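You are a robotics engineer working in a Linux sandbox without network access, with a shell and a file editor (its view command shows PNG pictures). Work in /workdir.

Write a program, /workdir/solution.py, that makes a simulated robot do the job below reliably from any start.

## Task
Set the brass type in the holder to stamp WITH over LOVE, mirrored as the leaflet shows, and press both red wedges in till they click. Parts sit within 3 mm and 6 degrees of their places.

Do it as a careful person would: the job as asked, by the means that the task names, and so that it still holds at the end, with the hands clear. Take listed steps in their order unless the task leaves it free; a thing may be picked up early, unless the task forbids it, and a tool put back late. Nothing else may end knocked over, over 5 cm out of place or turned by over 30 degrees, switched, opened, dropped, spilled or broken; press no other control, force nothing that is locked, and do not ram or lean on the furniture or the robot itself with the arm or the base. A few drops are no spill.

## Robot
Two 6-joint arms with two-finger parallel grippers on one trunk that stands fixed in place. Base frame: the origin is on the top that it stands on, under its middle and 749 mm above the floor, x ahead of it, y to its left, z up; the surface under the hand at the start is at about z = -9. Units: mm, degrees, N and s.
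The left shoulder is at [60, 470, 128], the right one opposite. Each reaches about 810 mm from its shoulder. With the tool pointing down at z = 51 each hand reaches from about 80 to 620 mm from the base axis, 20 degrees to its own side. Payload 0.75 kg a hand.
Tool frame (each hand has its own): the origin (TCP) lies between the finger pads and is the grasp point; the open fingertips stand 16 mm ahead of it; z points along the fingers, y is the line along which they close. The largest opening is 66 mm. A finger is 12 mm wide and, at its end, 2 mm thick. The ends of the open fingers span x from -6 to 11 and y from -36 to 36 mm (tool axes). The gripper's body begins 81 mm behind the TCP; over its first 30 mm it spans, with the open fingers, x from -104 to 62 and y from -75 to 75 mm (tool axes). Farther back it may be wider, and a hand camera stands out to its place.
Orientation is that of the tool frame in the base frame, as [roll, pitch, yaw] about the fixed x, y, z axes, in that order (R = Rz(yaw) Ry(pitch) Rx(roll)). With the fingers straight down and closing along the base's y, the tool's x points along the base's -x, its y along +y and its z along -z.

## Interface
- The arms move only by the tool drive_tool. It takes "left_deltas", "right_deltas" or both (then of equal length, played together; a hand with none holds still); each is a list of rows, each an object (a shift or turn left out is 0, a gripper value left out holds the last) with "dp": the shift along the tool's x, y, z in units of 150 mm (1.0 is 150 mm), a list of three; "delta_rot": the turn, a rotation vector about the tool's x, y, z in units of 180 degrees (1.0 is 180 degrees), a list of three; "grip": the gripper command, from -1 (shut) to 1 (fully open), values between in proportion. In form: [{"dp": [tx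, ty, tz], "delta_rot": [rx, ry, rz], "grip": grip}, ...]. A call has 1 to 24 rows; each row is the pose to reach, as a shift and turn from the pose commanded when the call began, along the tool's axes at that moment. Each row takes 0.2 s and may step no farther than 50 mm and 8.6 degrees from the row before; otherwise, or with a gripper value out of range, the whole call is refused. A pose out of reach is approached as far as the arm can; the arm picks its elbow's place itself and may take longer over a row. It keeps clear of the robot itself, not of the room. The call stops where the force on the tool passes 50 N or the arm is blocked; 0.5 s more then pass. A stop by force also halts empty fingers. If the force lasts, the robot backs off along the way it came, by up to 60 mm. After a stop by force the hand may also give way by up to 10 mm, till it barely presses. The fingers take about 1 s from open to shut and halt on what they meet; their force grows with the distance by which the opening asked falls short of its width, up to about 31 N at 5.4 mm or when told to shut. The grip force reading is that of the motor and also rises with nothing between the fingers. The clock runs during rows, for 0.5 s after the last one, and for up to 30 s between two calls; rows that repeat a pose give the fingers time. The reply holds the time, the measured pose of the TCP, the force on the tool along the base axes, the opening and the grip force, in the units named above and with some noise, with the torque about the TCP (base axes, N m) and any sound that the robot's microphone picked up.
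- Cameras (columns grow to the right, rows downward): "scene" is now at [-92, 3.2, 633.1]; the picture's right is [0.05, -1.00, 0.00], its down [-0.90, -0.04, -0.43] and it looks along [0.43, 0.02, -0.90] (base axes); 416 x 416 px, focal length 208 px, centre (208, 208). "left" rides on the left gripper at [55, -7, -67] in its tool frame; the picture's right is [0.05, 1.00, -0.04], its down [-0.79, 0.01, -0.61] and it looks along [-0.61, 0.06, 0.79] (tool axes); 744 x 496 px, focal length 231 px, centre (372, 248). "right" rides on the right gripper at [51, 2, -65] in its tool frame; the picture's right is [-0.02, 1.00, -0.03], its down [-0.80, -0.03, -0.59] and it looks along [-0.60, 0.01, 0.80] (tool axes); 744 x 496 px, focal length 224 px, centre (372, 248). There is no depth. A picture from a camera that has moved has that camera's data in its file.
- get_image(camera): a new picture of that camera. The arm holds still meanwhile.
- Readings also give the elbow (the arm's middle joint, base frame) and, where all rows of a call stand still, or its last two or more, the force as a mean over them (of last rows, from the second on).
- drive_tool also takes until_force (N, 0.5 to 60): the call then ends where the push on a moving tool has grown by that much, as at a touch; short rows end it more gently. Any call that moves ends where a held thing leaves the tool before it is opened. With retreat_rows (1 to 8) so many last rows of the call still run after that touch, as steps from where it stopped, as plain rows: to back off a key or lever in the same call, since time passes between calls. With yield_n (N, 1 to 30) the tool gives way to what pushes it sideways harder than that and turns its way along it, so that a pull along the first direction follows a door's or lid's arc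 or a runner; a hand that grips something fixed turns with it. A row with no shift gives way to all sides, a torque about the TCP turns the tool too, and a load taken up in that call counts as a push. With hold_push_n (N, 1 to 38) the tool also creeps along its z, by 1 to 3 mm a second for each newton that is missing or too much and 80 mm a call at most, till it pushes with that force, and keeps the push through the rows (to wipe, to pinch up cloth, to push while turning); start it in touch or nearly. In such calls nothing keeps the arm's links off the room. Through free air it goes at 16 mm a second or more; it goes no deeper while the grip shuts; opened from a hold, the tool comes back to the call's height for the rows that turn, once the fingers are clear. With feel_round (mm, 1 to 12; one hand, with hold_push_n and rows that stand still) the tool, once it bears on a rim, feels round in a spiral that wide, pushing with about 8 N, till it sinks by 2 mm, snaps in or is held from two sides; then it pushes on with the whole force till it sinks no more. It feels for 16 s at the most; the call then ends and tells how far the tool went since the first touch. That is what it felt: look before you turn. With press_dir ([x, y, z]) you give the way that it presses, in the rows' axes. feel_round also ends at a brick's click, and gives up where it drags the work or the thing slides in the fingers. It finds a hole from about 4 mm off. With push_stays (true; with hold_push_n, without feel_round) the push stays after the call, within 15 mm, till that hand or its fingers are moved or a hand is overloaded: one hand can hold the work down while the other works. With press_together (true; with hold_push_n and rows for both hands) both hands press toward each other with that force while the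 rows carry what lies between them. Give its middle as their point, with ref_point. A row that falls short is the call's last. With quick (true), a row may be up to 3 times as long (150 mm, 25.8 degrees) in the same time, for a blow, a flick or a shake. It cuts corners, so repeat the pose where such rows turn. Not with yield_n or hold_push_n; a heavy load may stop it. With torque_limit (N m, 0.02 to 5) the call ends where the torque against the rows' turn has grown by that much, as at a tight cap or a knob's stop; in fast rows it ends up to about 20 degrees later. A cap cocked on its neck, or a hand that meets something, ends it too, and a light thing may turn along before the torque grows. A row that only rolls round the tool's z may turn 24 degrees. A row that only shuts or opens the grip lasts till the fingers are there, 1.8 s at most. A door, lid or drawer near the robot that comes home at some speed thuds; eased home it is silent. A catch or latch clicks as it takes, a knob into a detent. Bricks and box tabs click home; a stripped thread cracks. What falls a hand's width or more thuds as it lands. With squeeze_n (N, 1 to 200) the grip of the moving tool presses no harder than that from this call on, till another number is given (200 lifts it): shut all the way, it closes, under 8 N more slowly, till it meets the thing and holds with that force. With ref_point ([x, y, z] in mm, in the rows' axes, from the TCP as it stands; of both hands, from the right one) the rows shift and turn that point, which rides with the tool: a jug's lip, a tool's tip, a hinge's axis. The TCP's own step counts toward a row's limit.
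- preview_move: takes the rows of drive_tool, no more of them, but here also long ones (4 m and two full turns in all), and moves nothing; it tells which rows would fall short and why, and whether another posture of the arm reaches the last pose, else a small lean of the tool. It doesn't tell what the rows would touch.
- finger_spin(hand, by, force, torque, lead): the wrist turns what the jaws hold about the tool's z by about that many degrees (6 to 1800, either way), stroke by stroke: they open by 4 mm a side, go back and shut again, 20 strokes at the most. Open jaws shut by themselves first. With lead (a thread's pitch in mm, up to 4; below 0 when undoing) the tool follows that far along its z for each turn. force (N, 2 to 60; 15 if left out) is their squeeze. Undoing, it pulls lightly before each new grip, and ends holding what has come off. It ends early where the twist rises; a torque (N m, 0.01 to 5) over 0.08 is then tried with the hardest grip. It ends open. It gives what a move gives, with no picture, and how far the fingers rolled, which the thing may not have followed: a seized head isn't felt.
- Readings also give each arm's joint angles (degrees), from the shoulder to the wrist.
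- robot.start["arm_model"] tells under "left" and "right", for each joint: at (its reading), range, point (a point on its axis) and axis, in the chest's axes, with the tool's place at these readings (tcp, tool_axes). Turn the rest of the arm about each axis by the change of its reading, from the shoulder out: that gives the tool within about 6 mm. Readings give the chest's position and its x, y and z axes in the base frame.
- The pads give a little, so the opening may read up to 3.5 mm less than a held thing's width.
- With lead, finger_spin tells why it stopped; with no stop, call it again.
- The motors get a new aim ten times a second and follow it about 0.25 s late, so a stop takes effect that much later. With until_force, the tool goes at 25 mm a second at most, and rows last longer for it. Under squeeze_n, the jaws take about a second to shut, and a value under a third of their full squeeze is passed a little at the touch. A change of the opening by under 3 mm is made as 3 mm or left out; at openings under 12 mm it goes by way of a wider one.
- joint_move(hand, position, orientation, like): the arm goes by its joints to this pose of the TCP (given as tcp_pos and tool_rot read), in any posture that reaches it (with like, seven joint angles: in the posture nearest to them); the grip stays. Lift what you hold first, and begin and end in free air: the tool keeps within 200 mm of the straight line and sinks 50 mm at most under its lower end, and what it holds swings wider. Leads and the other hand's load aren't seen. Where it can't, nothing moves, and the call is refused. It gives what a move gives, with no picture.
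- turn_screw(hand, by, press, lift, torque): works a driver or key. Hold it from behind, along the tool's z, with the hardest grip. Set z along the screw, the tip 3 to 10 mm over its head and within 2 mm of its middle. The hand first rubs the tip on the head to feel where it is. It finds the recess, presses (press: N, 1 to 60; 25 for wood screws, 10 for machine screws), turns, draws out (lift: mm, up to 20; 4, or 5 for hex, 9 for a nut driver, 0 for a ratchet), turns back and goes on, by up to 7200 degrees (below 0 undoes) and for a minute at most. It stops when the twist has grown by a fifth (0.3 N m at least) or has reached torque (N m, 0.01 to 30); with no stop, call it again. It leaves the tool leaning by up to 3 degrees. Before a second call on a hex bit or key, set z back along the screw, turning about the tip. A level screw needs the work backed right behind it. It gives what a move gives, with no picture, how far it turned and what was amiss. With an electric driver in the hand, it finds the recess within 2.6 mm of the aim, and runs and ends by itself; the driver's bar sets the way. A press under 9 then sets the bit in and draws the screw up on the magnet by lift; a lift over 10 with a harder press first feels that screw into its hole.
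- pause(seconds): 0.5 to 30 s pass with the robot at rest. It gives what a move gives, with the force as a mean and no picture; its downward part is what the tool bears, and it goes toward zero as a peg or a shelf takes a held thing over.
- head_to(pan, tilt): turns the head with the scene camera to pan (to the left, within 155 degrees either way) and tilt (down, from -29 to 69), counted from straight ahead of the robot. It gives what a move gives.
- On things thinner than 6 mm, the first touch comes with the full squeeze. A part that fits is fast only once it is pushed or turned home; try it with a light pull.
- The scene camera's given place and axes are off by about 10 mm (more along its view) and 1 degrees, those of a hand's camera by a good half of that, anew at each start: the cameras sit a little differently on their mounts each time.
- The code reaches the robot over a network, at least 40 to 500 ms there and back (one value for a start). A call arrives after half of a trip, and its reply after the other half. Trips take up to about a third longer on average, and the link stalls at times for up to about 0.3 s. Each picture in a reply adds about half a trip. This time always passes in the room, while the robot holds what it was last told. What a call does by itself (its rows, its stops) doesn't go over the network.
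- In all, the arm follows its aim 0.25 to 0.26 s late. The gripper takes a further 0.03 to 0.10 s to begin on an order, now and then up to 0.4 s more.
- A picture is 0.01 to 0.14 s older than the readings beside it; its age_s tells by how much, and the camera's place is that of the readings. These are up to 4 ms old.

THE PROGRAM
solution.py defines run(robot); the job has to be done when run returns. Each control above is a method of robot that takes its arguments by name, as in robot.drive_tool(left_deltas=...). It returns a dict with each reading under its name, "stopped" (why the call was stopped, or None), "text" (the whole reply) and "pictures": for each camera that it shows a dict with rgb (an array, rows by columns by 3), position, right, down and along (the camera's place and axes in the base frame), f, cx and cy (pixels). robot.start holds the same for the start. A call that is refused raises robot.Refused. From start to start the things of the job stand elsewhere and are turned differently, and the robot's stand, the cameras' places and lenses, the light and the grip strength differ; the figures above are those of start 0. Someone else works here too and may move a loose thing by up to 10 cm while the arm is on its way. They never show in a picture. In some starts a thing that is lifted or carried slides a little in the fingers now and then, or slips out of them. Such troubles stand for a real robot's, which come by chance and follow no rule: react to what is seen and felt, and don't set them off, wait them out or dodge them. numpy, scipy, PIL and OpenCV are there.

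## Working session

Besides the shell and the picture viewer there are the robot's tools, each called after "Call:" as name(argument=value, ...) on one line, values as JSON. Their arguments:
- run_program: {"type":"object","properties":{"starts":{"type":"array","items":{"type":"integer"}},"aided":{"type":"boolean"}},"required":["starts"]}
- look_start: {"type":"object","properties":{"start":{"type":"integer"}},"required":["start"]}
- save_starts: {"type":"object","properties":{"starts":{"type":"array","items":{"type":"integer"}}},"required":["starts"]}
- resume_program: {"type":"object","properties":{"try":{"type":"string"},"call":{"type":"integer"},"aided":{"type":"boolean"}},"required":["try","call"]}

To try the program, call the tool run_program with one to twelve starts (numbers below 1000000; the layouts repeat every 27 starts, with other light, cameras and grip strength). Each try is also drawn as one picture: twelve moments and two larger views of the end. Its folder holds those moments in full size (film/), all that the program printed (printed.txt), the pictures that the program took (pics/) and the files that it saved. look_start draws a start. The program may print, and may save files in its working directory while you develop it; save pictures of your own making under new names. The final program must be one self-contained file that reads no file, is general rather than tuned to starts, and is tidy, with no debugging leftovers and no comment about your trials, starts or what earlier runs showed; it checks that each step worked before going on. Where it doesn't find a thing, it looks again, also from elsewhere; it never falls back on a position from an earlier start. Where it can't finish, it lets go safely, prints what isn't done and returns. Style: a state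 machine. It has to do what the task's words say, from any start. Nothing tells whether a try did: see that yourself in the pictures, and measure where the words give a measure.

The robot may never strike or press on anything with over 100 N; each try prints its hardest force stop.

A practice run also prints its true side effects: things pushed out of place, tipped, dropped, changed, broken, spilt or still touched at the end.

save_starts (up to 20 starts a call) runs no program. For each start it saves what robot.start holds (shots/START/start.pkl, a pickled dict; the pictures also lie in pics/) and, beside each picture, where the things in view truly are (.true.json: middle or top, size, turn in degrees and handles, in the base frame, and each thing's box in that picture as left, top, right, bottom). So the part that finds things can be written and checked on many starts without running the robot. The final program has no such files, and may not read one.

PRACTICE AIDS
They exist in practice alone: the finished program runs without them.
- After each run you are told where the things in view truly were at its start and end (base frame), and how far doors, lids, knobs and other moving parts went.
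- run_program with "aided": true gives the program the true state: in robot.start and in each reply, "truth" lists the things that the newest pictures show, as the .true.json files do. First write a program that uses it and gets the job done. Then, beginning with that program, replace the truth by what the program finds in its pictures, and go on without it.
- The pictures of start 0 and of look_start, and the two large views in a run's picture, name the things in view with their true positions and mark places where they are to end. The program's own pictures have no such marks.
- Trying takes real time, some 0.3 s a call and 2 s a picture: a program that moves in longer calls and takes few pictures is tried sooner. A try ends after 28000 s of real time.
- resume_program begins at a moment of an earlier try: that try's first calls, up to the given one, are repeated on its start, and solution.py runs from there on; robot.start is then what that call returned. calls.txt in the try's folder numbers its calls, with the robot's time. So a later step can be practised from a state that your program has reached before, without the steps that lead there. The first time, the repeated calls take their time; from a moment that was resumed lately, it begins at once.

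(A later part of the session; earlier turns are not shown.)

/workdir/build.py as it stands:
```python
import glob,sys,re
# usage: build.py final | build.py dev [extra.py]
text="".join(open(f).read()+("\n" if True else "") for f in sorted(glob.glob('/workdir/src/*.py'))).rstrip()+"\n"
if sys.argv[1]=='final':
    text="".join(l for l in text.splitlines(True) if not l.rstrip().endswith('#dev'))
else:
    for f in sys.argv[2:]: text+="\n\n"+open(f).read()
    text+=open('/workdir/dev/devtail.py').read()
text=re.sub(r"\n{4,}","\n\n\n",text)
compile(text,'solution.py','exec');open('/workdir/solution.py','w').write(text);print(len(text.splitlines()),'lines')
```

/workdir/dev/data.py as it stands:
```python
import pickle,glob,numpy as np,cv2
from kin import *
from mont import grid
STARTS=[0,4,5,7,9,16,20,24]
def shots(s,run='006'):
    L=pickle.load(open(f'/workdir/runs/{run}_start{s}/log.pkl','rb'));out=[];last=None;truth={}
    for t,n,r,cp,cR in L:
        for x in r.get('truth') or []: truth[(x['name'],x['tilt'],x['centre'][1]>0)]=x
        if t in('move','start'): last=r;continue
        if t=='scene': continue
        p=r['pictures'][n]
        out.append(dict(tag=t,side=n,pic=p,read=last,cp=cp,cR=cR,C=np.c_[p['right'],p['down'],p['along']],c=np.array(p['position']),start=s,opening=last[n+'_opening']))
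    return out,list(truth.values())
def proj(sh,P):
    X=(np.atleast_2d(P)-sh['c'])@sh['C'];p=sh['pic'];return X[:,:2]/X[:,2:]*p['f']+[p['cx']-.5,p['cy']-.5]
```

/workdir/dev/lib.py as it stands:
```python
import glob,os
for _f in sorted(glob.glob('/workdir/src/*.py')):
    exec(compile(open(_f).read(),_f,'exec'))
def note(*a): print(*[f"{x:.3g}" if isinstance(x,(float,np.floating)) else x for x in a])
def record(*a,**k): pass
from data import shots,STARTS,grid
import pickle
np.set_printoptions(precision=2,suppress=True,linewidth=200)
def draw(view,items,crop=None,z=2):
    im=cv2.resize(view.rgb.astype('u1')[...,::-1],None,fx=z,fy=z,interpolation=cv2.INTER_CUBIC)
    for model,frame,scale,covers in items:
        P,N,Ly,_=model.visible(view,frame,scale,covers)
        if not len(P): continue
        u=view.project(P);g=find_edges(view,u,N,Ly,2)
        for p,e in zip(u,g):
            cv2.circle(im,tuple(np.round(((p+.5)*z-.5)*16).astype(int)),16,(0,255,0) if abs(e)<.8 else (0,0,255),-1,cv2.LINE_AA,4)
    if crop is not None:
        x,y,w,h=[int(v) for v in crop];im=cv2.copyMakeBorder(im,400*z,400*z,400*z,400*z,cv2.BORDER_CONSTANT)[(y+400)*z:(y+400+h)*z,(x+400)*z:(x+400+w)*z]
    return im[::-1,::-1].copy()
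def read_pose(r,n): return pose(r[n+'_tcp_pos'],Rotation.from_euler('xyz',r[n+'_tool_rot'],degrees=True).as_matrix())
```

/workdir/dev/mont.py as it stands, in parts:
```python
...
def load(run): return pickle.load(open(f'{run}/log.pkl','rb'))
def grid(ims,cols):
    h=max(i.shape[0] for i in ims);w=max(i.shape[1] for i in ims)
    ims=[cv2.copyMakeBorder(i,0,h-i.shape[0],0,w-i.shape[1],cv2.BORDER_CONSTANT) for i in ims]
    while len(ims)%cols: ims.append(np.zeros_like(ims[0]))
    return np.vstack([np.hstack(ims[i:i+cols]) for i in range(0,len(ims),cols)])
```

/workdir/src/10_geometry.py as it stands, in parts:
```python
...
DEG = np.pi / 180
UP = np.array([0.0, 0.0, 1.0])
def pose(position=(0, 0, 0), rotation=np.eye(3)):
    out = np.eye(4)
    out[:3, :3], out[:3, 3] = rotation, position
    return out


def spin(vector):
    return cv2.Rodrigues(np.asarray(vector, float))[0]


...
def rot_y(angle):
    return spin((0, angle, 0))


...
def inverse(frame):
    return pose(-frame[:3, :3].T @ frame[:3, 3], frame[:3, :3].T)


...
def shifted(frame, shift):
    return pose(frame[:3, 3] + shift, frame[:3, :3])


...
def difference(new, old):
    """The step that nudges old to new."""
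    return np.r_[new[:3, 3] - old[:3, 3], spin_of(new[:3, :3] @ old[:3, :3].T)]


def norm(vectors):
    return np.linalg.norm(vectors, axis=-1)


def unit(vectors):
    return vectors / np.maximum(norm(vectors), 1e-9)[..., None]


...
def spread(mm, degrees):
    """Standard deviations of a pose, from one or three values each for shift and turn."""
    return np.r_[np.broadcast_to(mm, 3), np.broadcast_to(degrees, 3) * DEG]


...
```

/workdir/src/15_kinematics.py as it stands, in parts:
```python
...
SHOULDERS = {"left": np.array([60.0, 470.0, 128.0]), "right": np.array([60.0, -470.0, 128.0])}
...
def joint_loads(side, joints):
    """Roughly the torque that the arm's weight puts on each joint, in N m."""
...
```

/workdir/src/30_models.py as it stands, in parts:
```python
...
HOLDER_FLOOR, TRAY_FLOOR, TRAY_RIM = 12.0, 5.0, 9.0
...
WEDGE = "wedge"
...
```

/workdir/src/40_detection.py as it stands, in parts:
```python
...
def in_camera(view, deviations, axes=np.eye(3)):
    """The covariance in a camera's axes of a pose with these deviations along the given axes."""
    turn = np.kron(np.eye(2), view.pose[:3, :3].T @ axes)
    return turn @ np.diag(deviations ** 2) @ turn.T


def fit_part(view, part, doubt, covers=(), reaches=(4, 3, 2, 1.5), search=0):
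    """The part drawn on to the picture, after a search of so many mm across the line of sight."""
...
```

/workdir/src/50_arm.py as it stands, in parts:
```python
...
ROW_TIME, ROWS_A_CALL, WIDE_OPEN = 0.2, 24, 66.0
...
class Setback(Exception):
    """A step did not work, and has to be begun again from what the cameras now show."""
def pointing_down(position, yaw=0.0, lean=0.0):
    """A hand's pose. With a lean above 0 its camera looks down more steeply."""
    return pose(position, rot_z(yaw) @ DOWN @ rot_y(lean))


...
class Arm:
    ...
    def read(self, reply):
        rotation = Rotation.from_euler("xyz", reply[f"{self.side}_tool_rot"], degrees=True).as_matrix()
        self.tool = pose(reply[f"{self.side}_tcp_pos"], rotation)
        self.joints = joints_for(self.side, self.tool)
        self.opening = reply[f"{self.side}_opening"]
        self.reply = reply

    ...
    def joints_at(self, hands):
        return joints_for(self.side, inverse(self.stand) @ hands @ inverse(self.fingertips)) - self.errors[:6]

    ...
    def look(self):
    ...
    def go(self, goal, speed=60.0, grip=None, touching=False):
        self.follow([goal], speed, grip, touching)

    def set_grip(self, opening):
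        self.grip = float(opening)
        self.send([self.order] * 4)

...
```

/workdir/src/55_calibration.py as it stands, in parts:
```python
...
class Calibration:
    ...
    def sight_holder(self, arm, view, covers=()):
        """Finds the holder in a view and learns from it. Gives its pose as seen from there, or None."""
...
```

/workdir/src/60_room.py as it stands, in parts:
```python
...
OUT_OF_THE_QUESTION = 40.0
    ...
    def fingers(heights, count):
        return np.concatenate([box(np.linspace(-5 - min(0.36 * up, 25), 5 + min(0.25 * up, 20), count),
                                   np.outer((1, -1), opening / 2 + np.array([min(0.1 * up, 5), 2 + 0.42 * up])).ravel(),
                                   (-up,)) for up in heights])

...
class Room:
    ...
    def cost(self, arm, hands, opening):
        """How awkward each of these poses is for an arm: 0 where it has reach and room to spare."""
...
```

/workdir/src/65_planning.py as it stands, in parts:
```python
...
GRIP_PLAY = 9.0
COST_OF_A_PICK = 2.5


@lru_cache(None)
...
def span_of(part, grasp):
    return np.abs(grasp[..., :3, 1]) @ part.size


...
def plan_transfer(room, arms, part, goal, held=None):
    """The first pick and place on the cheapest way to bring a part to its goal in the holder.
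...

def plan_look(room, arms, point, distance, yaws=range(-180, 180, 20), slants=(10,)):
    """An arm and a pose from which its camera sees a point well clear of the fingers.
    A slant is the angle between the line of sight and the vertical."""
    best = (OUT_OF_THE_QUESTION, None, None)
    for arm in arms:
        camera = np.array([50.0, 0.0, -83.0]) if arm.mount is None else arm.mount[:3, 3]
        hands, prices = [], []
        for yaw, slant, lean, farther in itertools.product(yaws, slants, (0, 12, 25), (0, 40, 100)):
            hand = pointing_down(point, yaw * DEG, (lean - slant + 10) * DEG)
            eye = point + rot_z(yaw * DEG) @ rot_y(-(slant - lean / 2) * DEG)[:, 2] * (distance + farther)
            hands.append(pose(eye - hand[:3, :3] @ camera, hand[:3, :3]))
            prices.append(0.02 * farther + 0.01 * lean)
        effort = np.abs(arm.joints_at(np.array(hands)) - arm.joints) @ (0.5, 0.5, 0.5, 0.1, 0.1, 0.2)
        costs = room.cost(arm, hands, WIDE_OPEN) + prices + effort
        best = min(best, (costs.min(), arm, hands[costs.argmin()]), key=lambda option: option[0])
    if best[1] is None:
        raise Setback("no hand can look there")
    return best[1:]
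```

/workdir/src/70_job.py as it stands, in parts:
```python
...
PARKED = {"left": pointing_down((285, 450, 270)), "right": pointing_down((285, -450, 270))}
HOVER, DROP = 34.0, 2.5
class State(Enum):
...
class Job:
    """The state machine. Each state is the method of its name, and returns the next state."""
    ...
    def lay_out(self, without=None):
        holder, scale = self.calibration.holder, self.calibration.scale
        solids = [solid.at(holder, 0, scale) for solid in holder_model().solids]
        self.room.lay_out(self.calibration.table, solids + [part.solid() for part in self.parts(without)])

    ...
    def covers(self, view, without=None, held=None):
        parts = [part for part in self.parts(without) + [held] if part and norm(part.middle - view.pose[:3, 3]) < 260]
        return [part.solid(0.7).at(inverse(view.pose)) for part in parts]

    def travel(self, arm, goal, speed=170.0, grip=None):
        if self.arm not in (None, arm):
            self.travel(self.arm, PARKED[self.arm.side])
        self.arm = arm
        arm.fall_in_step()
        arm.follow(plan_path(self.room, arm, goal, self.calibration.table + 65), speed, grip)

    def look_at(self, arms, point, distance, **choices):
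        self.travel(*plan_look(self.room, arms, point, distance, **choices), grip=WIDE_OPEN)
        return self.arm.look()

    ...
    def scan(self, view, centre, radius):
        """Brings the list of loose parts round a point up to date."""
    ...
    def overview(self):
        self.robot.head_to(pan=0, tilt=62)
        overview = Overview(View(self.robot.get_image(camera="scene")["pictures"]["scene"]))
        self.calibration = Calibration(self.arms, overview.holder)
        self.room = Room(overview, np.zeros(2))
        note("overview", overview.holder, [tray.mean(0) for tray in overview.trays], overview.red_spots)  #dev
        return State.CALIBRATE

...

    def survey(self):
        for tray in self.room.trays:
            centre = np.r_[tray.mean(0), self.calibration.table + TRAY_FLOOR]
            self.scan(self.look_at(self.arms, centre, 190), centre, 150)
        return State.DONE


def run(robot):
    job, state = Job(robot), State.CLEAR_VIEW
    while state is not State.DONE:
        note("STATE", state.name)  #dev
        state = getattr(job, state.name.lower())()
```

View /tmp/m.png

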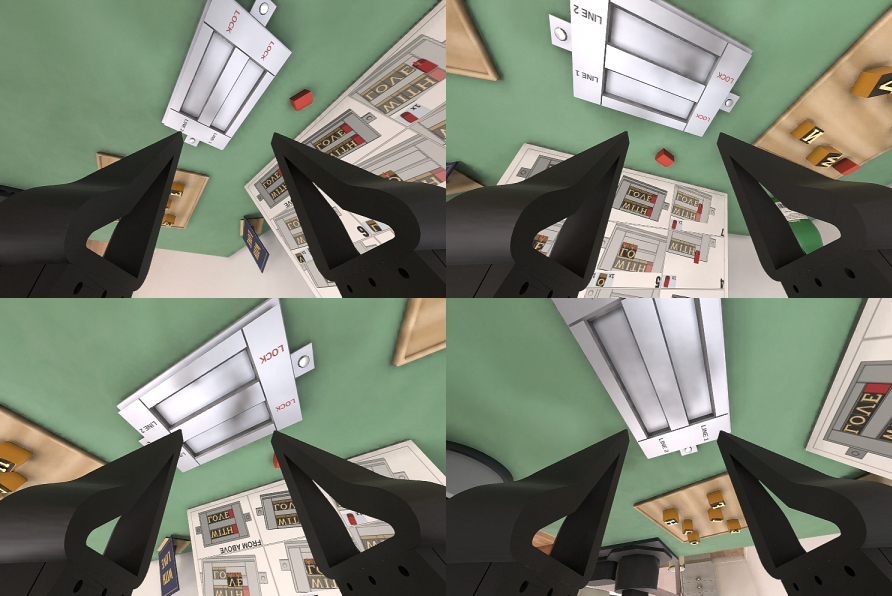

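```bash
cd /workdir && python3 - <<'EOF'
import re
p='src/65_planning.py';s=open(p).read()
i=s.index('def plan_look')
s=s[:i]+'''def plan_look(room, arms, point, distance, yaws=range(-180, 180, 20), slant=10):
    """An arm and a pose from which its camera sees a point well clear of the fingers.
    slant is the angle wanted between the line of sight and the vertical."""
    best = (OUT_OF_THE_QUESTION, None, None)
    for arm in arms:
        camera = np.array([50.0, 0.0, -83.0]) if arm.mount is None else arm.mount[:3, 3]
        outward = unit(np.cross(point - SHOULDERS[arm.side], UP))
        hands, prices = [], []
        for yaw, lean, reach, farther in itertools.product(yaws, (-25, -10, 5, 15), (0, 15, 30), (0, 40, 100)):
            turn = spin(outward * reach * DEG) @ pointing_down(point, yaw * DEG, lean * DEG)[:3, :3]
            sight = turn @ CLEAR_SIGHT
            hands.append(pose(point - sight * (distance + farther) - turn @ camera, turn))
            prices.append(0.02 * farther + 0.04 * abs(np.arccos(-sight[2]) / DEG - slant))
        effort = np.abs(arm.joints_at(np.array(hands)) - arm.joints) @ (0.5, 0.3, 0.3, 0.1, 0.1, 0.2)
        costs = room.cost(arm, hands, WIDE_OPEN) + prices + effort
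        best = min(best, (costs.min(), arm, hands[costs.argmin()]), key=lambda option: option[0])
    if best[1] is None:
        raise Setback("no hand can look there")
    return best[1:]
'''
s=s.replace("COST_OF_A_PICK = 2.5\n","COST_OF_A_PICK = 2.5\nCLEAR_SIGHT = rot_y(-20 * DEG)[:, 2]\n")
open(p,'w').write(s)

p='src/70_job.py';s=open(p).read()
i=s.index('    def survey(self):')
s=s[:i]+'''    def survey(self):
        for tray in self.room.trays:
            centre = np.r_[tray.mean(0), self.calibration.table + TRAY_FLOOR]
            for yaws in (range(-60, 61, 20), range(120, 241, 20)):
                self.scan(self.look_at(self.arms, centre, 190, yaws=yaws), centre, 150)
        for spot in self.room.overview.red_spots:
            centre = np.r_[spot + self.room.shift, self.calibration.table]
            if all(norm(part.middle - centre) > 50 for part in self.loose if part.name == WEDGE):
                self.scan(self.look_at(self.arms, centre, 170), centre, 60)
        return State.CHOOSE

    def goal(self, holder=None):
        holder = self.calibration.holder if holder is None else holder
        return holder @ pose(self.slot.place * self.calibration.scale)

    def choose(self):
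        self.slot = next((slot for slot in self.slots if slot.part is None or slot.name == WEDGE and not slot.locked), None)
        if self.slot is None:
            return State.RETREAT
        if self.slot.part:
            return State.PRESS
        self.part = max((part for part in self.loose if part.name == self.slot.name), key=lambda part: part.score + part.frame[2, 2])
        return State.INSPECT

    def inspect(self):
        self.lay_out()
        centre = self.part.middle * (1, 1, 0) + UP * self.part.ground
        self.scan(self.look_at(self.arms, centre, 150), centre, 70)
        self.part = min((part for part in self.loose if part.name == self.slot.name), key=lambda part: norm(part.middle - centre))
        self.lay_out(self.part)
        self.transfer = plan_transfer(self.room, self.arms, self.part, shifted(self.goal(), DROP * UP))
        return State.PICK

    def track(self, search=0):
        view = self.arm.look()
        seen = fit_part(view, self.part, in_camera(view, spread(3, (1, 1, 4))), self.covers(view, self.part), search=search)
        note("track", seen.score, difference(seen.frame, self.part.frame) / spread(1, 1), "ground", seen.ground)  #dev
        if seen.score < 0.6:
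            raise Setback(f"the {seen.name} isn't where it was")
        self.part.frame = seen.frame

    def see_in_hand(self, view):
        hand = self.arm.hand
        self.part.frame = hand @ self.in_hand
        seen = fit_part(view, self.part, in_camera(view, spread((2, 0.5, 2), (1.5, 6, 1.5)), hand[:3, :3]), reaches=(8, 6, 4, 3, 2))
        note("in hand", seen.score, difference(inverse(hand) @ seen.frame, self.in_hand) / spread(1, 1), "opening", self.arm.opening)  #dev
        if seen.score < 0.5:
            raise Setback(f"the {seen.name} isn't in the hand")
        self.part.frame, self.in_hand = seen.frame, inverse(hand) @ seen.frame

    def pick(self):
        arm, grasp = self.transfer.arm, self.transfer.grasp
        span = span_of(self.part, grasp)
        self.travel(arm, self.part.frame @ grasp @ pose(-HOVER * UP), grip=span + GRIP_PLAY)
        for back, search in ((16, 5), (0, 0)):
            self.track(search)
            arm.go(self.part.frame @ grasp @ pose(-back * UP))
        self.track()
        note("at grasp", difference(inverse(self.part.frame) @ arm.hand, grasp) / spread(1, 1), arm.opening)  #dev
        self.in_hand = inverse(grasp)
        arm.set_grip(0)
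        note("closed", arm.opening, span, arm.reply[f"{arm.side}_gripper_force"])  #dev
        arm.go(shifted(arm.hand, 30 * UP))
        self.see_in_hand(arm.look())
        return State.INSERT if self.transfer.final else State.PUT_DOWN

    def release(self):
        arm = self.arm
        self.part.frame = arm.hand @ self.in_hand
        arm.set_grip(arm.opening + GRIP_PLAY)
        self.in_hand = None
        arm.go(arm.hand @ pose(-HOVER * UP))

    def put_down(self):
        arm, target = self.arm, self.transfer.target
        self.travel(arm, shifted(target, 20 * UP) @ inverse(self.in_hand), 100)
        self.see_in_hand(arm.look())
        arm.go(shifted(target, 0.5 * UP) @ inverse(self.in_hand), 40, touching=True)
        self.release()
        return State.INSPECT

    def insert(self):
        arm, slot, scale = self.arm, self.slot, self.calibration.scale
        flip = pose(rotation=np.round(self.calibration.holder[:3, :3].T @ self.transfer.target[:3, :3]))
        holder = self.calibration.holder

        def hand_for(aside, height):
            return self.goal(holder) @ pose((-aside, 0, height)) @ flip @ inverse(self.in_hand)

        aside = 0 if slot.name == WEDGE else 3.0
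        self.travel(arm, hand_for(aside, 32), 100)
        for height in (26, 13, DROP):
            view = arm.look()
            self.see_in_hand(view)
            holder = self.calibration.sight_holder(arm, view, self.covers(view))
            note("over slot", difference(inverse(self.goal(holder)) @ arm.hand @ self.in_hand, flip) / spread(1, 1))  #dev
            arm.go(hand_for(aside, height), 40, touching=height < 12)
        view = arm.look()  #dev
        self.see_in_hand(view)  #dev
        note("down", difference(inverse(self.goal(holder)) @ arm.hand @ self.in_hand, flip) / spread(1, 1))  #dev
        arm.go(hand_for(0, DROP), 20, touching=True)
        view = arm.look()  #dev
        self.see_in_hand(view)  #dev
        note("slid", difference(inverse(self.goal(holder)) @ arm.hand @ self.in_hand, flip) / spread(1, 1))  #dev
        self.release()
        view = arm.look()
        self.part.frame = self.goal(holder) @ flip
        holder = self.calibration.sight_holder(arm, view, self.covers(view))
        seen = fit_part(view, self.part, in_camera(view, spread(2, 2)), self.covers(view, self.part), search=3)
        note("SET", seen.name, seen.score, difference(inverse(self.goal(holder)) @ seen.frame, flip) / spread(1, 1))  #dev
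        self.loose.remove(self.part)
        slot.part = seen
        return State.CHOOSE

    def press(self):
        self.slot.locked = True
        return State.CHOOSE

    def retreat(self):
        self.travel(self.arm, PARKED[self.arm.side])
        return State.DONE


def run(robot):
    job, state = Job(robot), State.CLEAR_VIEW
    while state is not State.DONE:
        note("STATE", state.name)  #dev
        state = getattr(job, state.name.lower())()
'''
open(p,'w').write(s)
EOF
python3 build.py dev
```

```text
1530 lines
```

Call:
run_program(starts=[0], aided=true)

```text
start 0: the program ran to its end; ended at 10 s after 6 calls; force stops 0; side effects: none; picture: runs/010_start0/film.png
truly, at the start (base frame, mm): letter w type middle [339.0, 341.0, 8.0], turned 14.0 degrees; letter i type middle [338.0, -258.0, 8.0], turned -118.0 degrees; letter t type middle [250.0, 419.0, 8.0], turned 175.0 degrees; letter h type middle [248.0, -228.0, 8.0], turned 98.0 degrees; letter l type middle [269.0, -291.0, 8.0], turned 153.0 degrees; letter o type middle [269.0, -361.0, 8.0], turned -166.0 degrees; letter v type middle [233.0, 279.0, 8.0], turned 35.0 degrees; letter e type middle [373.0, -330.0, 8.0], turned -100.0 degrees; locking wedge middle [443.0, 82.0, -1.0], turned -25.0 degrees; locking wedge middle [341.0, 411.0, 7.0], turned -95.0 degrees; glue remover bottle middle [502.0, 401.0, 104.0], turned 125.0 degrees; letter n type middle [315.0, 266.0, 7.0], turned -93.0 degrees; wooden type tray middle [270.0, 342.0, -5.0], turned -93.0 degrees; wooden type tray middle [311.0, -278.0, -5.0], turned -80.0 degrees; letter a type middle [222.0, 344.0, 7.0], turned -93.0 degrees; letter f type middle [346.0, -198.0, 8.0], turned -80.0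 degrees
truly, at the end (base frame, mm): letter w type middle [339.0, 341.0, 8.0], turned 14.0 degrees; letter i type middle [338.0, -258.0, 8.0], turned -118.0 degrees; letter t type middle [250.0, 419.0, 8.0], turned 175.0 degrees; letter h type middle [248.0, -228.0, 8.0], turned 98.0 degrees; letter l type middle [269.0, -291.0, 8.0], turned 153.0 degrees; letter o type middle [269.0, -361.0, 8.0], turned -166.0 degrees; letter v type middle [233.0, 279.0, 8.0], turned 35.0 degrees; letter e type middle [373.0, -330.0, 8.0], turned -100.0 degrees; locking wedge middle [443.0, 82.0, -1.0], turned -25.0 degrees; locking wedge middle [341.0, 411.0, 7.0], turned -95.0 degrees; glue remover bottle middle [502.0, 401.0, 104.0], turned 125.0 degrees; letter a type middle [222.0, 344.0, 7.0], turned -93.0 degrees; wooden type tray middle [270.0, 342.0, -5.0], turned -93.0 degrees; letter n type middle [315.0, 266.0, 7.0], turned -93.0 degrees; wooden type tray middle [311.0, -278.0, -5.0], turned -80.0 degrees; letter f type middle [346.0, -198.0, 8.0], turned -80.0 degrees
CRASH ^^^^^^^^^^^^^
  File "solution.py", line 1502, in run
    state = getattr(job, state.name.lower())()
  File "solution.py", line 1368, in calibrate
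    view = self.look_at([arm], self.calibration.holder[:3, 3], distance,
                        yaws=toward + yaw + np.arange(-30, 31, 15), slants=(slant,))
  File "solution.py", line 1326, in look_at
    self.travel(*plan_look(self.room, arms, point, distance, **choices), grip=WIDE_OPEN)
                 ~~~~~~~~~^^^^^^^^^^^^^^^^^^^^^^^^^^^^^^^^^^^^^^^^^^^^^
TypeError: plan_look() got an unexpected keyword argument 'slants'. Did you mean 'slant'?

[6 p1 10s] cpu 0.166
```

```bash
cd /workdir && sed -i 's/slants=(slant,))/slant=slant)/' src/70_job.py && python3 build.py dev; python3 -m pyflakes solution.py 2>&1 | head -3
```

```text
1530 lines
python3.13: No module named pyflakes
```

Call:
run_program(starts=[0], aided=true)

```text
start 0: the program ran to its end; ended at 668 s after 336 calls; force stops 0; side effects: none; picture: runs/011_start0/film.png
truly, at the start (base frame, mm): letter w type middle [339.0, 341.0, 8.0], turned 14.0 degrees; letter i type middle [338.0, -258.0, 8.0], turned -118.0 degrees; letter t type middle [250.0, 419.0, 8.0], turned 175.0 degrees; letter h type middle [248.0, -228.0, 8.0], turned 98.0 degrees; letter l type middle [269.0, -291.0, 8.0], turned 153.0 degrees; letter o type middle [269.0, -361.0, 8.0], turned -166.0 degrees; letter v type middle [233.0, 279.0, 8.0], turned 35.0 degrees; letter e type middle [373.0, -330.0, 8.0], turned -100.0 degrees; locking wedge middle [443.0, 82.0, -1.0], turned -25.0 degrees; locking wedge middle [341.0, 411.0, 7.0], turned -95.0 degrees; glue remover bottle middle [502.0, 401.0, 104.0], turned 125.0 degrees; letter n type middle [315.0, 266.0, 7.0], turned -93.0 degrees; wooden type tray middle [270.0, 342.0, -5.0], turned -93.0 degrees; wooden type tray middle [311.0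, -278.0, -5.0], turned -80.0 degrees; letter a type middle [222.0, 344.0, 7.0], turned -93.0 degrees; letter f type middle [346.0, -198.0, 8.0], turned -80.0 degrees
truly, at the end (base frame, mm): letter w type middle [348.0, -8.0, 16.0], turned -89.0 degrees; letter i type middle [348.0, 14.0, 16.0], turned 91.0 degrees; letter t type middle [348.0, 30.0, 16.0], turned -89.0 degrees; letter h type middle [347.0, 53.0, 16.0], turned -89.0 degrees; letter l type middle [298.0, -15.0, 16.0], turned -89.0 degrees; letter o type middle [298.0, 7.0, 16.0], turned 92.0 degrees; letter v type middle [298.0, 32.0, 16.0], turned -88.0 degrees; letter e type middle [297.0, 55.0, 16.0], turned -88.0 degrees; locking wedge middle [297.0, 73.0, 16.0], turned -90.0 degrees; locking wedge middle [347.0, 74.0, 16.0], turned 91.0 degrees; glue remover bottle middle [502.0, 401.0, 104.0], turned 125.0 degrees; letter a type middle [222.0, 344.0, 7.0], turned -93.0 degrees; wooden type tray middle [270.0, 342.0, -5.0], turned -93.0 degrees; letter n type middle [315.0, 266.0, 7.0], turned -93.0 degrees; wooden type tray middle [311.0, -278.0, -5.0], turned -80.0 degrees; letter f type middle [346.0, -198.0, 8.0], turned -80.0 degrees
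[336 p130 668s] cpu 15.9
```

```bash
cd /workdir && grep -v "calibration\|STATE\|found\| holder " runs/011_start0/notes.txt | cut -c1-170 | head -150
```

```text
[1 p0 1s] sync left [ 0.04 0.31 0.06 0.05 0.09 -0.1 ] None
[3 p0 5s] sync right [-0.01 0.46 0.08 -0. 0.12 -0.16] None
[6 p1 10s] overview [315. 30.] [array([267.3 , 357.16], dtype=float32), array([ 302.24, -270.19], dtype=float32)] [array([351.67, 439.44]), array([441.25, 93.12])]
[8 p2 15s] fingers left 0.99 [0.56 3.33 3.52]
[19 p6 46s] fingers right 0.979 [ 1.04 0.36 10.47]
[43 p15 114s] plan W left costs 0.000498 0 0 grasp z [ 0. 0. -1.] to [344.92 -7.23 5.75] [0. 0. 1.]
[46 p16 122s] track 0.924 [ 0. -0.48 -0.88 -0.86 0.24 -0.31] ground -4.99
[48 p17 125s] track 0.907 [ 0.04 -0.03 -0.1 -0.18 -0.1 -0.12] ground -5.02
[50 p18 127s] track 0.86 [ 0.59 -0.1 -0.03 -0.04 -0.26 0.18] ground -4.96
[50 p18 127s] at grasp [-0.1 0.4 0.37 0.57 0.29 -0.41] 35
[51 p18 129s] closed 25.3 25.9 30.8
[53 p19 132s] in hand 0.812 [ 0.58 0.05 -0.23 -0.55 0.37 -0.39] opening 25.3
[57 p20 147s] in hand 0.889 [ 0.34 -0.36 -0.32 0.8 0.23 -0.17] opening 25.3
[57 p20 147s] over slot [-3.84 -0.6 29.54 0.48 -0.06 0.3 ]
[59 p21 149s] in hand 0.898 [ 0.05 -0.09 -0.03 0.19 0.09 0.05] opening 25.3
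[59 p21 149s] over slot [-4.29 -1.13 23.21 -0.05 0.34 -0.31]
[61 p22 152s] in hand 0.897 [-0.42 0.25 0.29 -0.49 -0.47 -0.12] opening 25.3
[61 p22 152s] over slot [-4.42 -0.86 10.25 -0.71 0.92 -0. ]
[63 p23 154s] in hand 0.894 [-0.15 0.09 0.23 -0.13 0.03 0.18] opening 25.3
[63 p23 154s] down [-3.14 0.49 2.82 -0.28 0.25 0.08]
[65 p24 157s] in hand 0.855 [-1.19 0.42 0.84 -0.75 -1.27 -0.18] opening 25.3
[65 p24 157s] slid [-0.94 0.27 1.71 -0.89 1.35 0.33]
[68 p25 161s] SET W 0.919 [-1.69 -0.13 -1.93 -0.63 2.27 0.3 ]
[72 p26 172s] plan I right costs 1.49e-05 0 0 grasp z [ 0. 0. -1.] to [345.06 14.24 5.84] [0. 0. 1.]
[74 p27 176s] track 0.966 [-0.09 -0.03 0.25 0.04 -0.18 -0.34] ground -3.81
[76 p28 178s] track 0.961 [ 0. -0.02 -0.18 0.11 -0.12 0.1 ] ground -4
[78 p29 181s] track 0.955 [-0.01 0.02 -0.16 -0.1 0.15 0.23] ground -4.16
[78 p29 181s] at grasp [-0.25 -0.17 0.31 0.07 -0.18 0.22] 35
[79 p29 183s] closed 25.1 25.9 31.1
[81 p30 186s] in hand 0.934 [-0.4 0.02 -0.15 -0.15 -0.19 0.27] opening 25.1
[84 p31 196s] in hand 0.861 [ 0.7 0.4 -0.14 -0.93 1.43 -0.11] opening 25.1
[84 p31 196s] over slot [-2.66 -1.95 26.9 0.43 1.06 0.04]
[86 p32 198s] in hand 0.853 [-0.19 -0.01 0.04 -0.02 -0.43 -0.04] opening 25.1
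[86 p32 198s] over slot [-2.76 -1.67 25.25 -0.12 -0.37 0.12]
[88 p33 201s] in hand 0.882 [-0.14 -0.31 0.35 0.74 0.2 -0.15] opening 25.1
[88 p33 201s] over slot [-3.65 -1.19 11.73 -0.95 0.43 0.2 ]
[90 p34 204s] in hand 0.874 [-0.19 0.46 -0.03 -1.07 -0.54 -0.49] opening 25.1
[90 p34 204s] down [-2.28 0.69 1. 0.97 -0.48 0.34]
[92 p35 206s] in hand 0.91 [ 0.19 0.38 -0.28 -0.92 0.05 -0.32] opening 25.1
[92 p35 206s] slid [-0.21 0.88 1.43 0.93 0.12 0.26]
[95 p36 210s] SET I 0.954 [-0.16 -0.53 -0.26 -1.42 -0.07 -1.35]
[99 p37 221s] plan T left costs 0.000789 1.75e-15 0 grasp z [ 0. 0. -1.] to [343.48 30.47 6.26] [0. 0. 1.]
[101 p38 224s] track 0.959 [ 0.29 0.19 -1.18 -0.11 -0.05 -0.07] ground -4.92
[103 p39 226s] track 0.929 [-0.12 0.3 0.33 0.53 -0.6 0.22] ground -4.63
[105 p40 229s] track 0.887 [-0.16 -0.06 0.17 0.03 -0.16 -0.03] ground -4.49
[105 p40 229s] at grasp [-0.49 -0.23 -0.57 0.15 -0.25 -0.13] 35
[106 p40 231s] closed 25.2 26 30.6
[108 p41 234s] in hand 0.844 [ 0.5 -0.11 0.14 0.42 0.24 -0.36] opening 25.2
[111 p42 242s] in hand 0.947 [-0.06 -0.03 -0.08 0.07 -0.05 -0.07] opening 25.2
[111 p42 242s] over slot [-4.21 -2.75 28.51 -0.43 0.77 0.24]
[113 p43 244s] in hand 0.942 [ 0.03 -0.07 -0.01 0.14 -0.02 -0.04] opening 25.2
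[113 p43 244s] over slot [-3.18 -1.27 26.98 -0.13 0.27 0.11]
[115 p44 247s] in hand 0.868 [-2.27 0.27 0.33 -0.53 -4.51 -0.24] opening 25.2
[115 p44 247s] over slot [-4.67 -0.54 11.86 -0.59 4.75 0.2 ]
[117 p45 249s] in hand 0.799 [-2.36 -0.25 0.1 0.58 -4.77 0.23] opening 25.2
[117 p45 249s] down [-5.82 0.97 0.11 0.67 4.92 0.04]
[119 p46 252s] in hand 0.769 [-1.73 -0.01 -0.52 0. -4.15 0.06] opening 25.2
[119 p46 252s] slid [-6.19 0.9 0.87 -0.27 4.93 0.05]
[122 p47 256s] SET T 0.968 [-0.03 0.18 0.28 -0.58 0.11 0.23]
[124 p48 261s] plan H right costs 0.00635 0.088 0 grasp z [-0.09 0. -1. ] to [342.89 52.78 6.47] [0. 0. 1.]
[128 p49 274s] track 0.969 [ 0.53 -1.23 -0.33 -0.27 0.35 0.06] ground -3.84
[130 p50 277s] track 0.965 [-0.37 0.05 -0.05 -0.21 0.02 0.23] ground -3.94
[132 p51 279s] track 0.964 [ 0.38 -0.18 0.04 0.18 -0.34 -0.32] ground -3.79
[132 p51 279s] at grasp [ 0.15 -0.44 -0.35 0.23 0.08 0.25] 34
[133 p51 281s] closed 25.3 26 31.1
[135 p52 284s] in hand 0.952 [ 0.03 -0.05 -0.84 0.22 -0.33 0.31] opening 25.3
[135 p52 284s] path right 0.316 56.5
[138 p53 294s] in hand 0.957 [ 0.06 0.06 0.07 -0.17 0.27 -0.04] opening 25.3
[138 p53 294s] over slot [-1.9 -0.65 25.93 -0.03 -0.12 0.25]
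[140 p54 296s] in hand 0.955 [-0.04 0.04 -0.01 -0.09 -0.09 -0.02] opening 25.3
[140 p54 296s] over slot [-2.18 -0.45 23.19 -0.03 -0.38 0.27]
[142 p55 298s] in hand 0.951 [ 0.05 -0.01 0.01 0.03 0.11 0.01] opening 25.3
[142 p55 298s] over slot [-3.48 -0.72 16.04 -0.01 0.38 0.1 ]
[144 p56 301s] in hand 0.939 [-0.02 0.5 0.06 -1.19 0.06 -0.25] opening 25.3
[144 p56 301s] down [-1.81 0.8 0.05 0.96 -0.16 -0.12]
[146 p57 303s] in hand 0.936 [ 0.03 0. -0.15 -0. -0.14 -0.06] opening 25.3
[146 p57 303s] slid [ 0.02 0.33 1.66 -0.04 -0.07 0.03]
[149 p58 308s] SET H 0.966 [-0.13 -0.92 -0.08 -1.53 0.15 0.28]
[153 p59 319s] plan wedge left costs 9.24e-05 0 0 grasp z [ 0. 0. -1.] to [342.61 73.74 6.75] [0. 0. 1.]
[155 p60 323s] track 0.949 [ 0.3 0.21 -0.83 0.09 -0.05 0.37] ground -4.05
[157 p61 326s] track 0.853 [-0.26 0.29 -0.28 -0.02 0.02 -0.31] ground -4.33
[159 p62 328s] track 0.895 [ 0.4 -0.22 0.18 0.02 -0.18 0.02] ground -4.19
[159 p62 328s] at grasp [ 0.25 -0.46 0.57 0.27 -0.11 0.21] 35
[160 p62 330s] closed 24.9 26 30.7
[162 p63 333s] in hand 0.982 [ 0.38 -0.14 0.13 0.25 0.2 -0.02] opening 24.9
[165 p64 342s] in hand 0.874 [ 0.13 -0.4 -0.6 0.76 -0.46 -0.21] opening 24.9
[165 p64 342s] over slot [-0.57 -0.62 31.09 -0.89 -0.3 0.31]
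[167 p65 345s] in hand 0.879 [ 0.53 -0.12 -0.16 -0.45 0.85 0.47] opening 24.9
[167 p65 345s] over slot [-0.86 -0.56 26.23 0.13 0.93 -0.65]
[169 p66 347s] in hand 0.78 [ 1.23 -0.5 -1.55 0.23 0.54 -0.69] opening 24.9
[169 p66 347s] over slot [-1.48 -1.16 13.17 -0.29 0.86 0.74]
[171 p67 350s] in hand 0.808 [ 2.37 -0.11 -2.82 -0.91 1.32 -0.5 ] opening 24.9
[171 p67 350s] down [-4.4 -1.12 6.03 0.72 1.68 0.72]
[173 p68 352s] in hand 0.82 [ 0.29 0.08 -0.44 -0.39 0.03 -0.26] opening 24.9
[173 p68 352s] slid [-4.42 -0.96 6.43 0.31 0.79 0.67]
[176 p69 357s] SET wedge 0.902 [-3.18 -0.1 4.16 1.05 2.26 0.72]
[180 p70 368s] plan L right costs 0.00017 0 0 grasp z [ 0. 0. -1.] to [294.19 -14.55 6.6 ] [0. 0. 1.]
[183 p71 375s] track 0.946 [ 0.25 0.01 0.88 0.98 0.88 -0.09] ground -2.53
[185 p72 378s] track 0.924 [ 0.05 -0.22 -0.3 0.03 0.27 0.03] ground -2.86
[187 p73 380s] track 0.897 [ 0.05 0.11 -0.28 0.03 0.14 0.19] ground -3.15
[187 p73 380s] at grasp [-0.12 -0.22 0.48 -0.36 0.39 -0.15] 35
[188 p73 382s] closed 25.2 26 31.4
[190 p74 384s] in hand 0.824 [-0.07 0.08 0.3 -0.21 -0.49 0.32] opening 25.2
[193 p75 396s] in hand 0.861 [-0.16 0.16 0.36 -0.46 0.45 -0.08] opening 25.2
[193 p75 396s] over slot [-2.74 -1.37 28.88 -0.1 0.26 0.14]
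[195 p76 398s] in hand 0.862 [-0.01 -0.04 0.07 0.08 0.08 -0.04] opening 25.2
[195 p76 398s] over slot [-4.52 -0.34 26.05 -0.23 0.26 0.22]
[197 p77 401s] in hand 0.863 [ 0.26 -0.17 -0.22 0.48 0.29 0.6 ] opening 25.2
[197 p77 401s] over slot [-3.31 -0.73 12.98 -0.6 0.51 -0.83]
[199 p78 403s] in hand 0.824 [ 0.04 0.4 -0.49 -0.78 -0.71 -0.62] opening 25.2
[199 p78 403s] down [-2.13 0.21 1.22 0.78 -0.97 1.09]
[201 p79 406s] in hand 0.836 [-0.03 0.22 0.04 -0.55 0.01 -0.23] opening 25.2
[201 p79 406s] slid [-0.12 0.08 1.24 0.41 -0.05 0. ]
[204 p80 410s] SET L 0.948 [-0.1 -1.04 0.29 -1.55 -0.27 -0.51]
[206 p81 415s] plan O right costs 2.97e-05 1.75e-15 0 grasp z [ 0. 0. -1.] to [294.44 7.12 6.6 ] [0. 0. 1.]
[209 p82 422s] track 0.958 [ 0.41 -0.25 -0.44 0.17 -0.45 0.25] ground -3.78
[211 p83 425s] track 0.938 [-0.01 -0.11 0.2 -0.19 -0.23 -0.23] ground -3.68
[213 p84 428s] track 0.914 [ 0.14 -0.16 -0.09 0.05 0.06 -0.14] ground -3.74
[213 p84 428s] at grasp [-0.49 0.21 0.13 0.14 -0.02 -0.1 ] 35
[214 p84 430s] closed 25.3 26 31
[216 p85 432s] in hand 0.869 [-0.2 -0.04 0.08 0.01 0.14 0.03] opening 25.3
[219 p86 440s] in hand 0.841 [-0.09 0.05 0.1 -0.1 0.06 -0.11] opening 25.3
[219 p86 440s] over slot [-2.4 -0.15 28.62 -0.05 -0.09 0.27]
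[221 p87 442s] in hand 0.867 [ 0.03 0.06 0.02 -0.15 0.07 -0.07] opening 25.3
[221 p87 442s] over slot [-2.01 -0.59 23.79 0.07 -0.05 0.36]
[223 p88 445s] in hand 0.891 [ 0.29 0.14 -0.29 -0.28 0.25 0.29] opening 25.3
[223 p88 445s] over slot [-3.86 -1.08 12.97 0.08 0.46 -0.03]
[225 p89 448s] in hand 0.882 [-0.3 0.2 -0.13 -0.48 -0.72 -0.04] opening 25.3
[225 p89 448s] down [-2.99 0.02 3.01 0.59 -0.58 0. ]
[227 p90 450s] in hand 0.902 [ 0.04 0.18 -0.1 -0.39 -0.03 -0.32] opening 25.3
[227 p90 450s] slid [-1.04 0.02 0.6 0.42 -0.19 0.37]
[230 p91 454s] SET O 0.941 [-0.87 -0.86 -0.8 -1.32 -0.08 -0.1 ]
[234 p92 466s] plan V left costs 0.000121 0 0 grasp z [ 0. 0. -1.] to [294.16 32.3 6.56] [0. 0. 1.]
[236 p93 470s] track 0.939 [ 0.46 0.31 -1.22 0.11 -0.62 0.06] ground -4.56
[238 p94 473s] track 0.914 [ 0.18 -0.35 0.42 0.08 -0.15 -0.17] ground -4.14
[240 p95 476s] track 0.877 [-0.25 -0.06 -0.04 0.32 -0.22 0.1 ] ground -4.24
[240 p95 476s] at grasp [ 0.1 -0.49 1.17 -0.27 0.29 0.06] 34.9
[241 p95 478s] closed 25.3 26 30.9
[243 p96 480s] in hand 0.798 [-0.14 0.03 0.99 -0.15 -0.24 -0.3 ] opening 25.3
[246 p97 488s] in hand 0.834 [-0.15 -0.1 0.22 0.27 0.09 0.16] opening 25.3
[246 p97 488s] over slot [-3.06 -0.58 29.14 -0.38 0.41 -0.32]
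[248 p98 490s] in hand 0.822 [ 0.02 0.02 -0.09 -0.13 -0.12 -0.24] opening 25.3
[248 p98 490s] over slot [-5.03 -0.1 24.21 0.13 0.57 0.42]
[250 p99 493s] in hand 0.814 [ 0.66 0.05 -0.11 -0.2 1.29 -0.01] opening 25.3
[250 p99 493s] over slot [-4.76 0.15 11.51 0.22 1.51 0.46]
[252 p100 496s] in hand 0.842 [-0.71 -0.57 -0.01 1.54 -1.49 0.58] opening 25.3
[252 p100 496s] down [-2.96 -0.22 0.59 -1.55 -1.12 -0.56]
[254 p101 498s] in hand 0.863 [ 0.08 0.11 0.37 -0.16 0.61 0.16] opening 25.3
[254 p101 498s] slid [-1.17 -0.3 0.75 -0.12 1.02 -0.43]
[257 p102 502s] SET V 0.917 [-0.66 -0.67 -0.3 -1.71 -0.5 -0.38]
```

View /workdir/runs/011_start0/film.png

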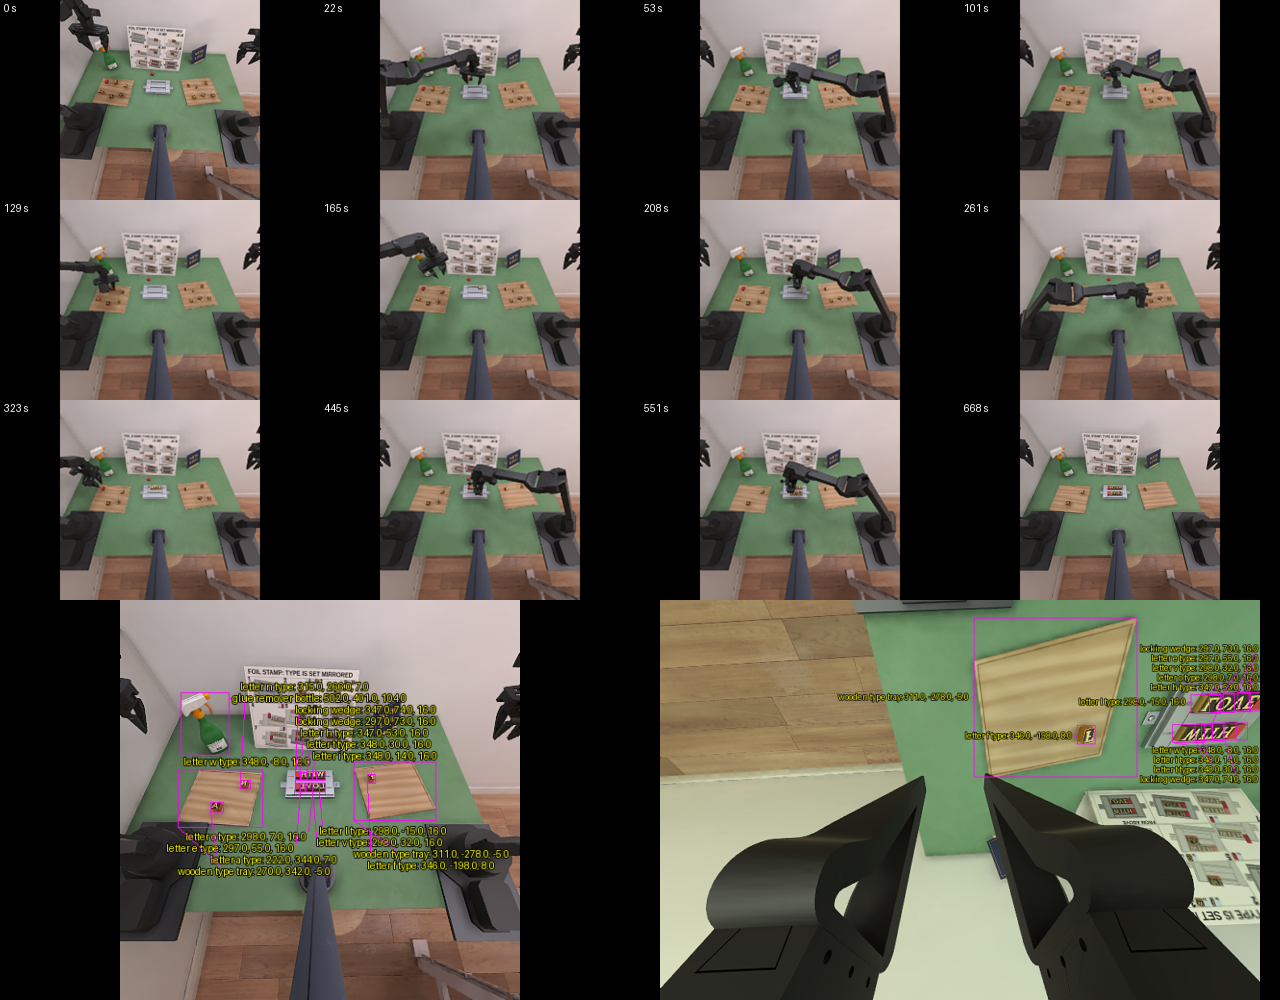

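```bash
cd /workdir/dev && cat > fr1.py <<'EOF'
from lib import *
import sys
L=pickle.load(open(f'/workdir/runs/{sys.argv[1]}/log.pkl','rb'))
M=[m for m in L if m['kind']=='move' and not m['touching']]
W,H=400,300
def plot(xs,ys,cs,xr,yr,title):
    im=np.full((H,W,3),255,np.uint8)
    f=lambda x,y:(int((x-xr[0])/(xr[1]-xr[0])*W),int(H-(y-yr[0])/(yr[1]-yr[0])*H))
    for y in np.arange(-2,2.1,.25): cv2.line(im,f(xr[0],y),f(xr[1],y),(0,0,0) if y==0 else (220,220,220))
    cv2.line(im,f(0,-5),f(0,5),(0,0,0))
    for x,y,c in zip(xs,ys,cs): cv2.circle(im,f(x,y),2,c,-1)
    cv2.putText(im,title,(3,14),0,.45,(0,0,0));return im
ims=[];im2=[]
for j in range(6):
    y=[(m['joints']-m['orders'][-1])[j]/DEG for m in M];x=[joint_loads(m['side'],m['joints'])[j] for m in M]
    c=[((0,0,255) if m['side']=='left' else (0,160,255)) if m['ways'][j]>0 else ((255,0,0) if m['side']=='left' else (0,160,0)) if m['ways'][j]<0 else (0,0,0) for m in M]
    d=[np.arcsinh((m['targets'][-1]-m['before'])[j]/DEG*2) for m in M]
    ims.append(plot(d,y,c,(-6,6),(-1.5,1.5),f'j{j} vs asinh(2 move)'))
    if j in(1,2,4): im2.append(plot(x,y,c,(min(x)-.1,max(x)+.1),(-1.5,1.5),f'j{j} vs load {min(x):.1f}..{max(x):.1f}'))
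cv2.imwrite('/tmp/m.png',grid(ims+im2,3))
EOF
python3 fr1.py 011_start0
```

```text
(no output)
```

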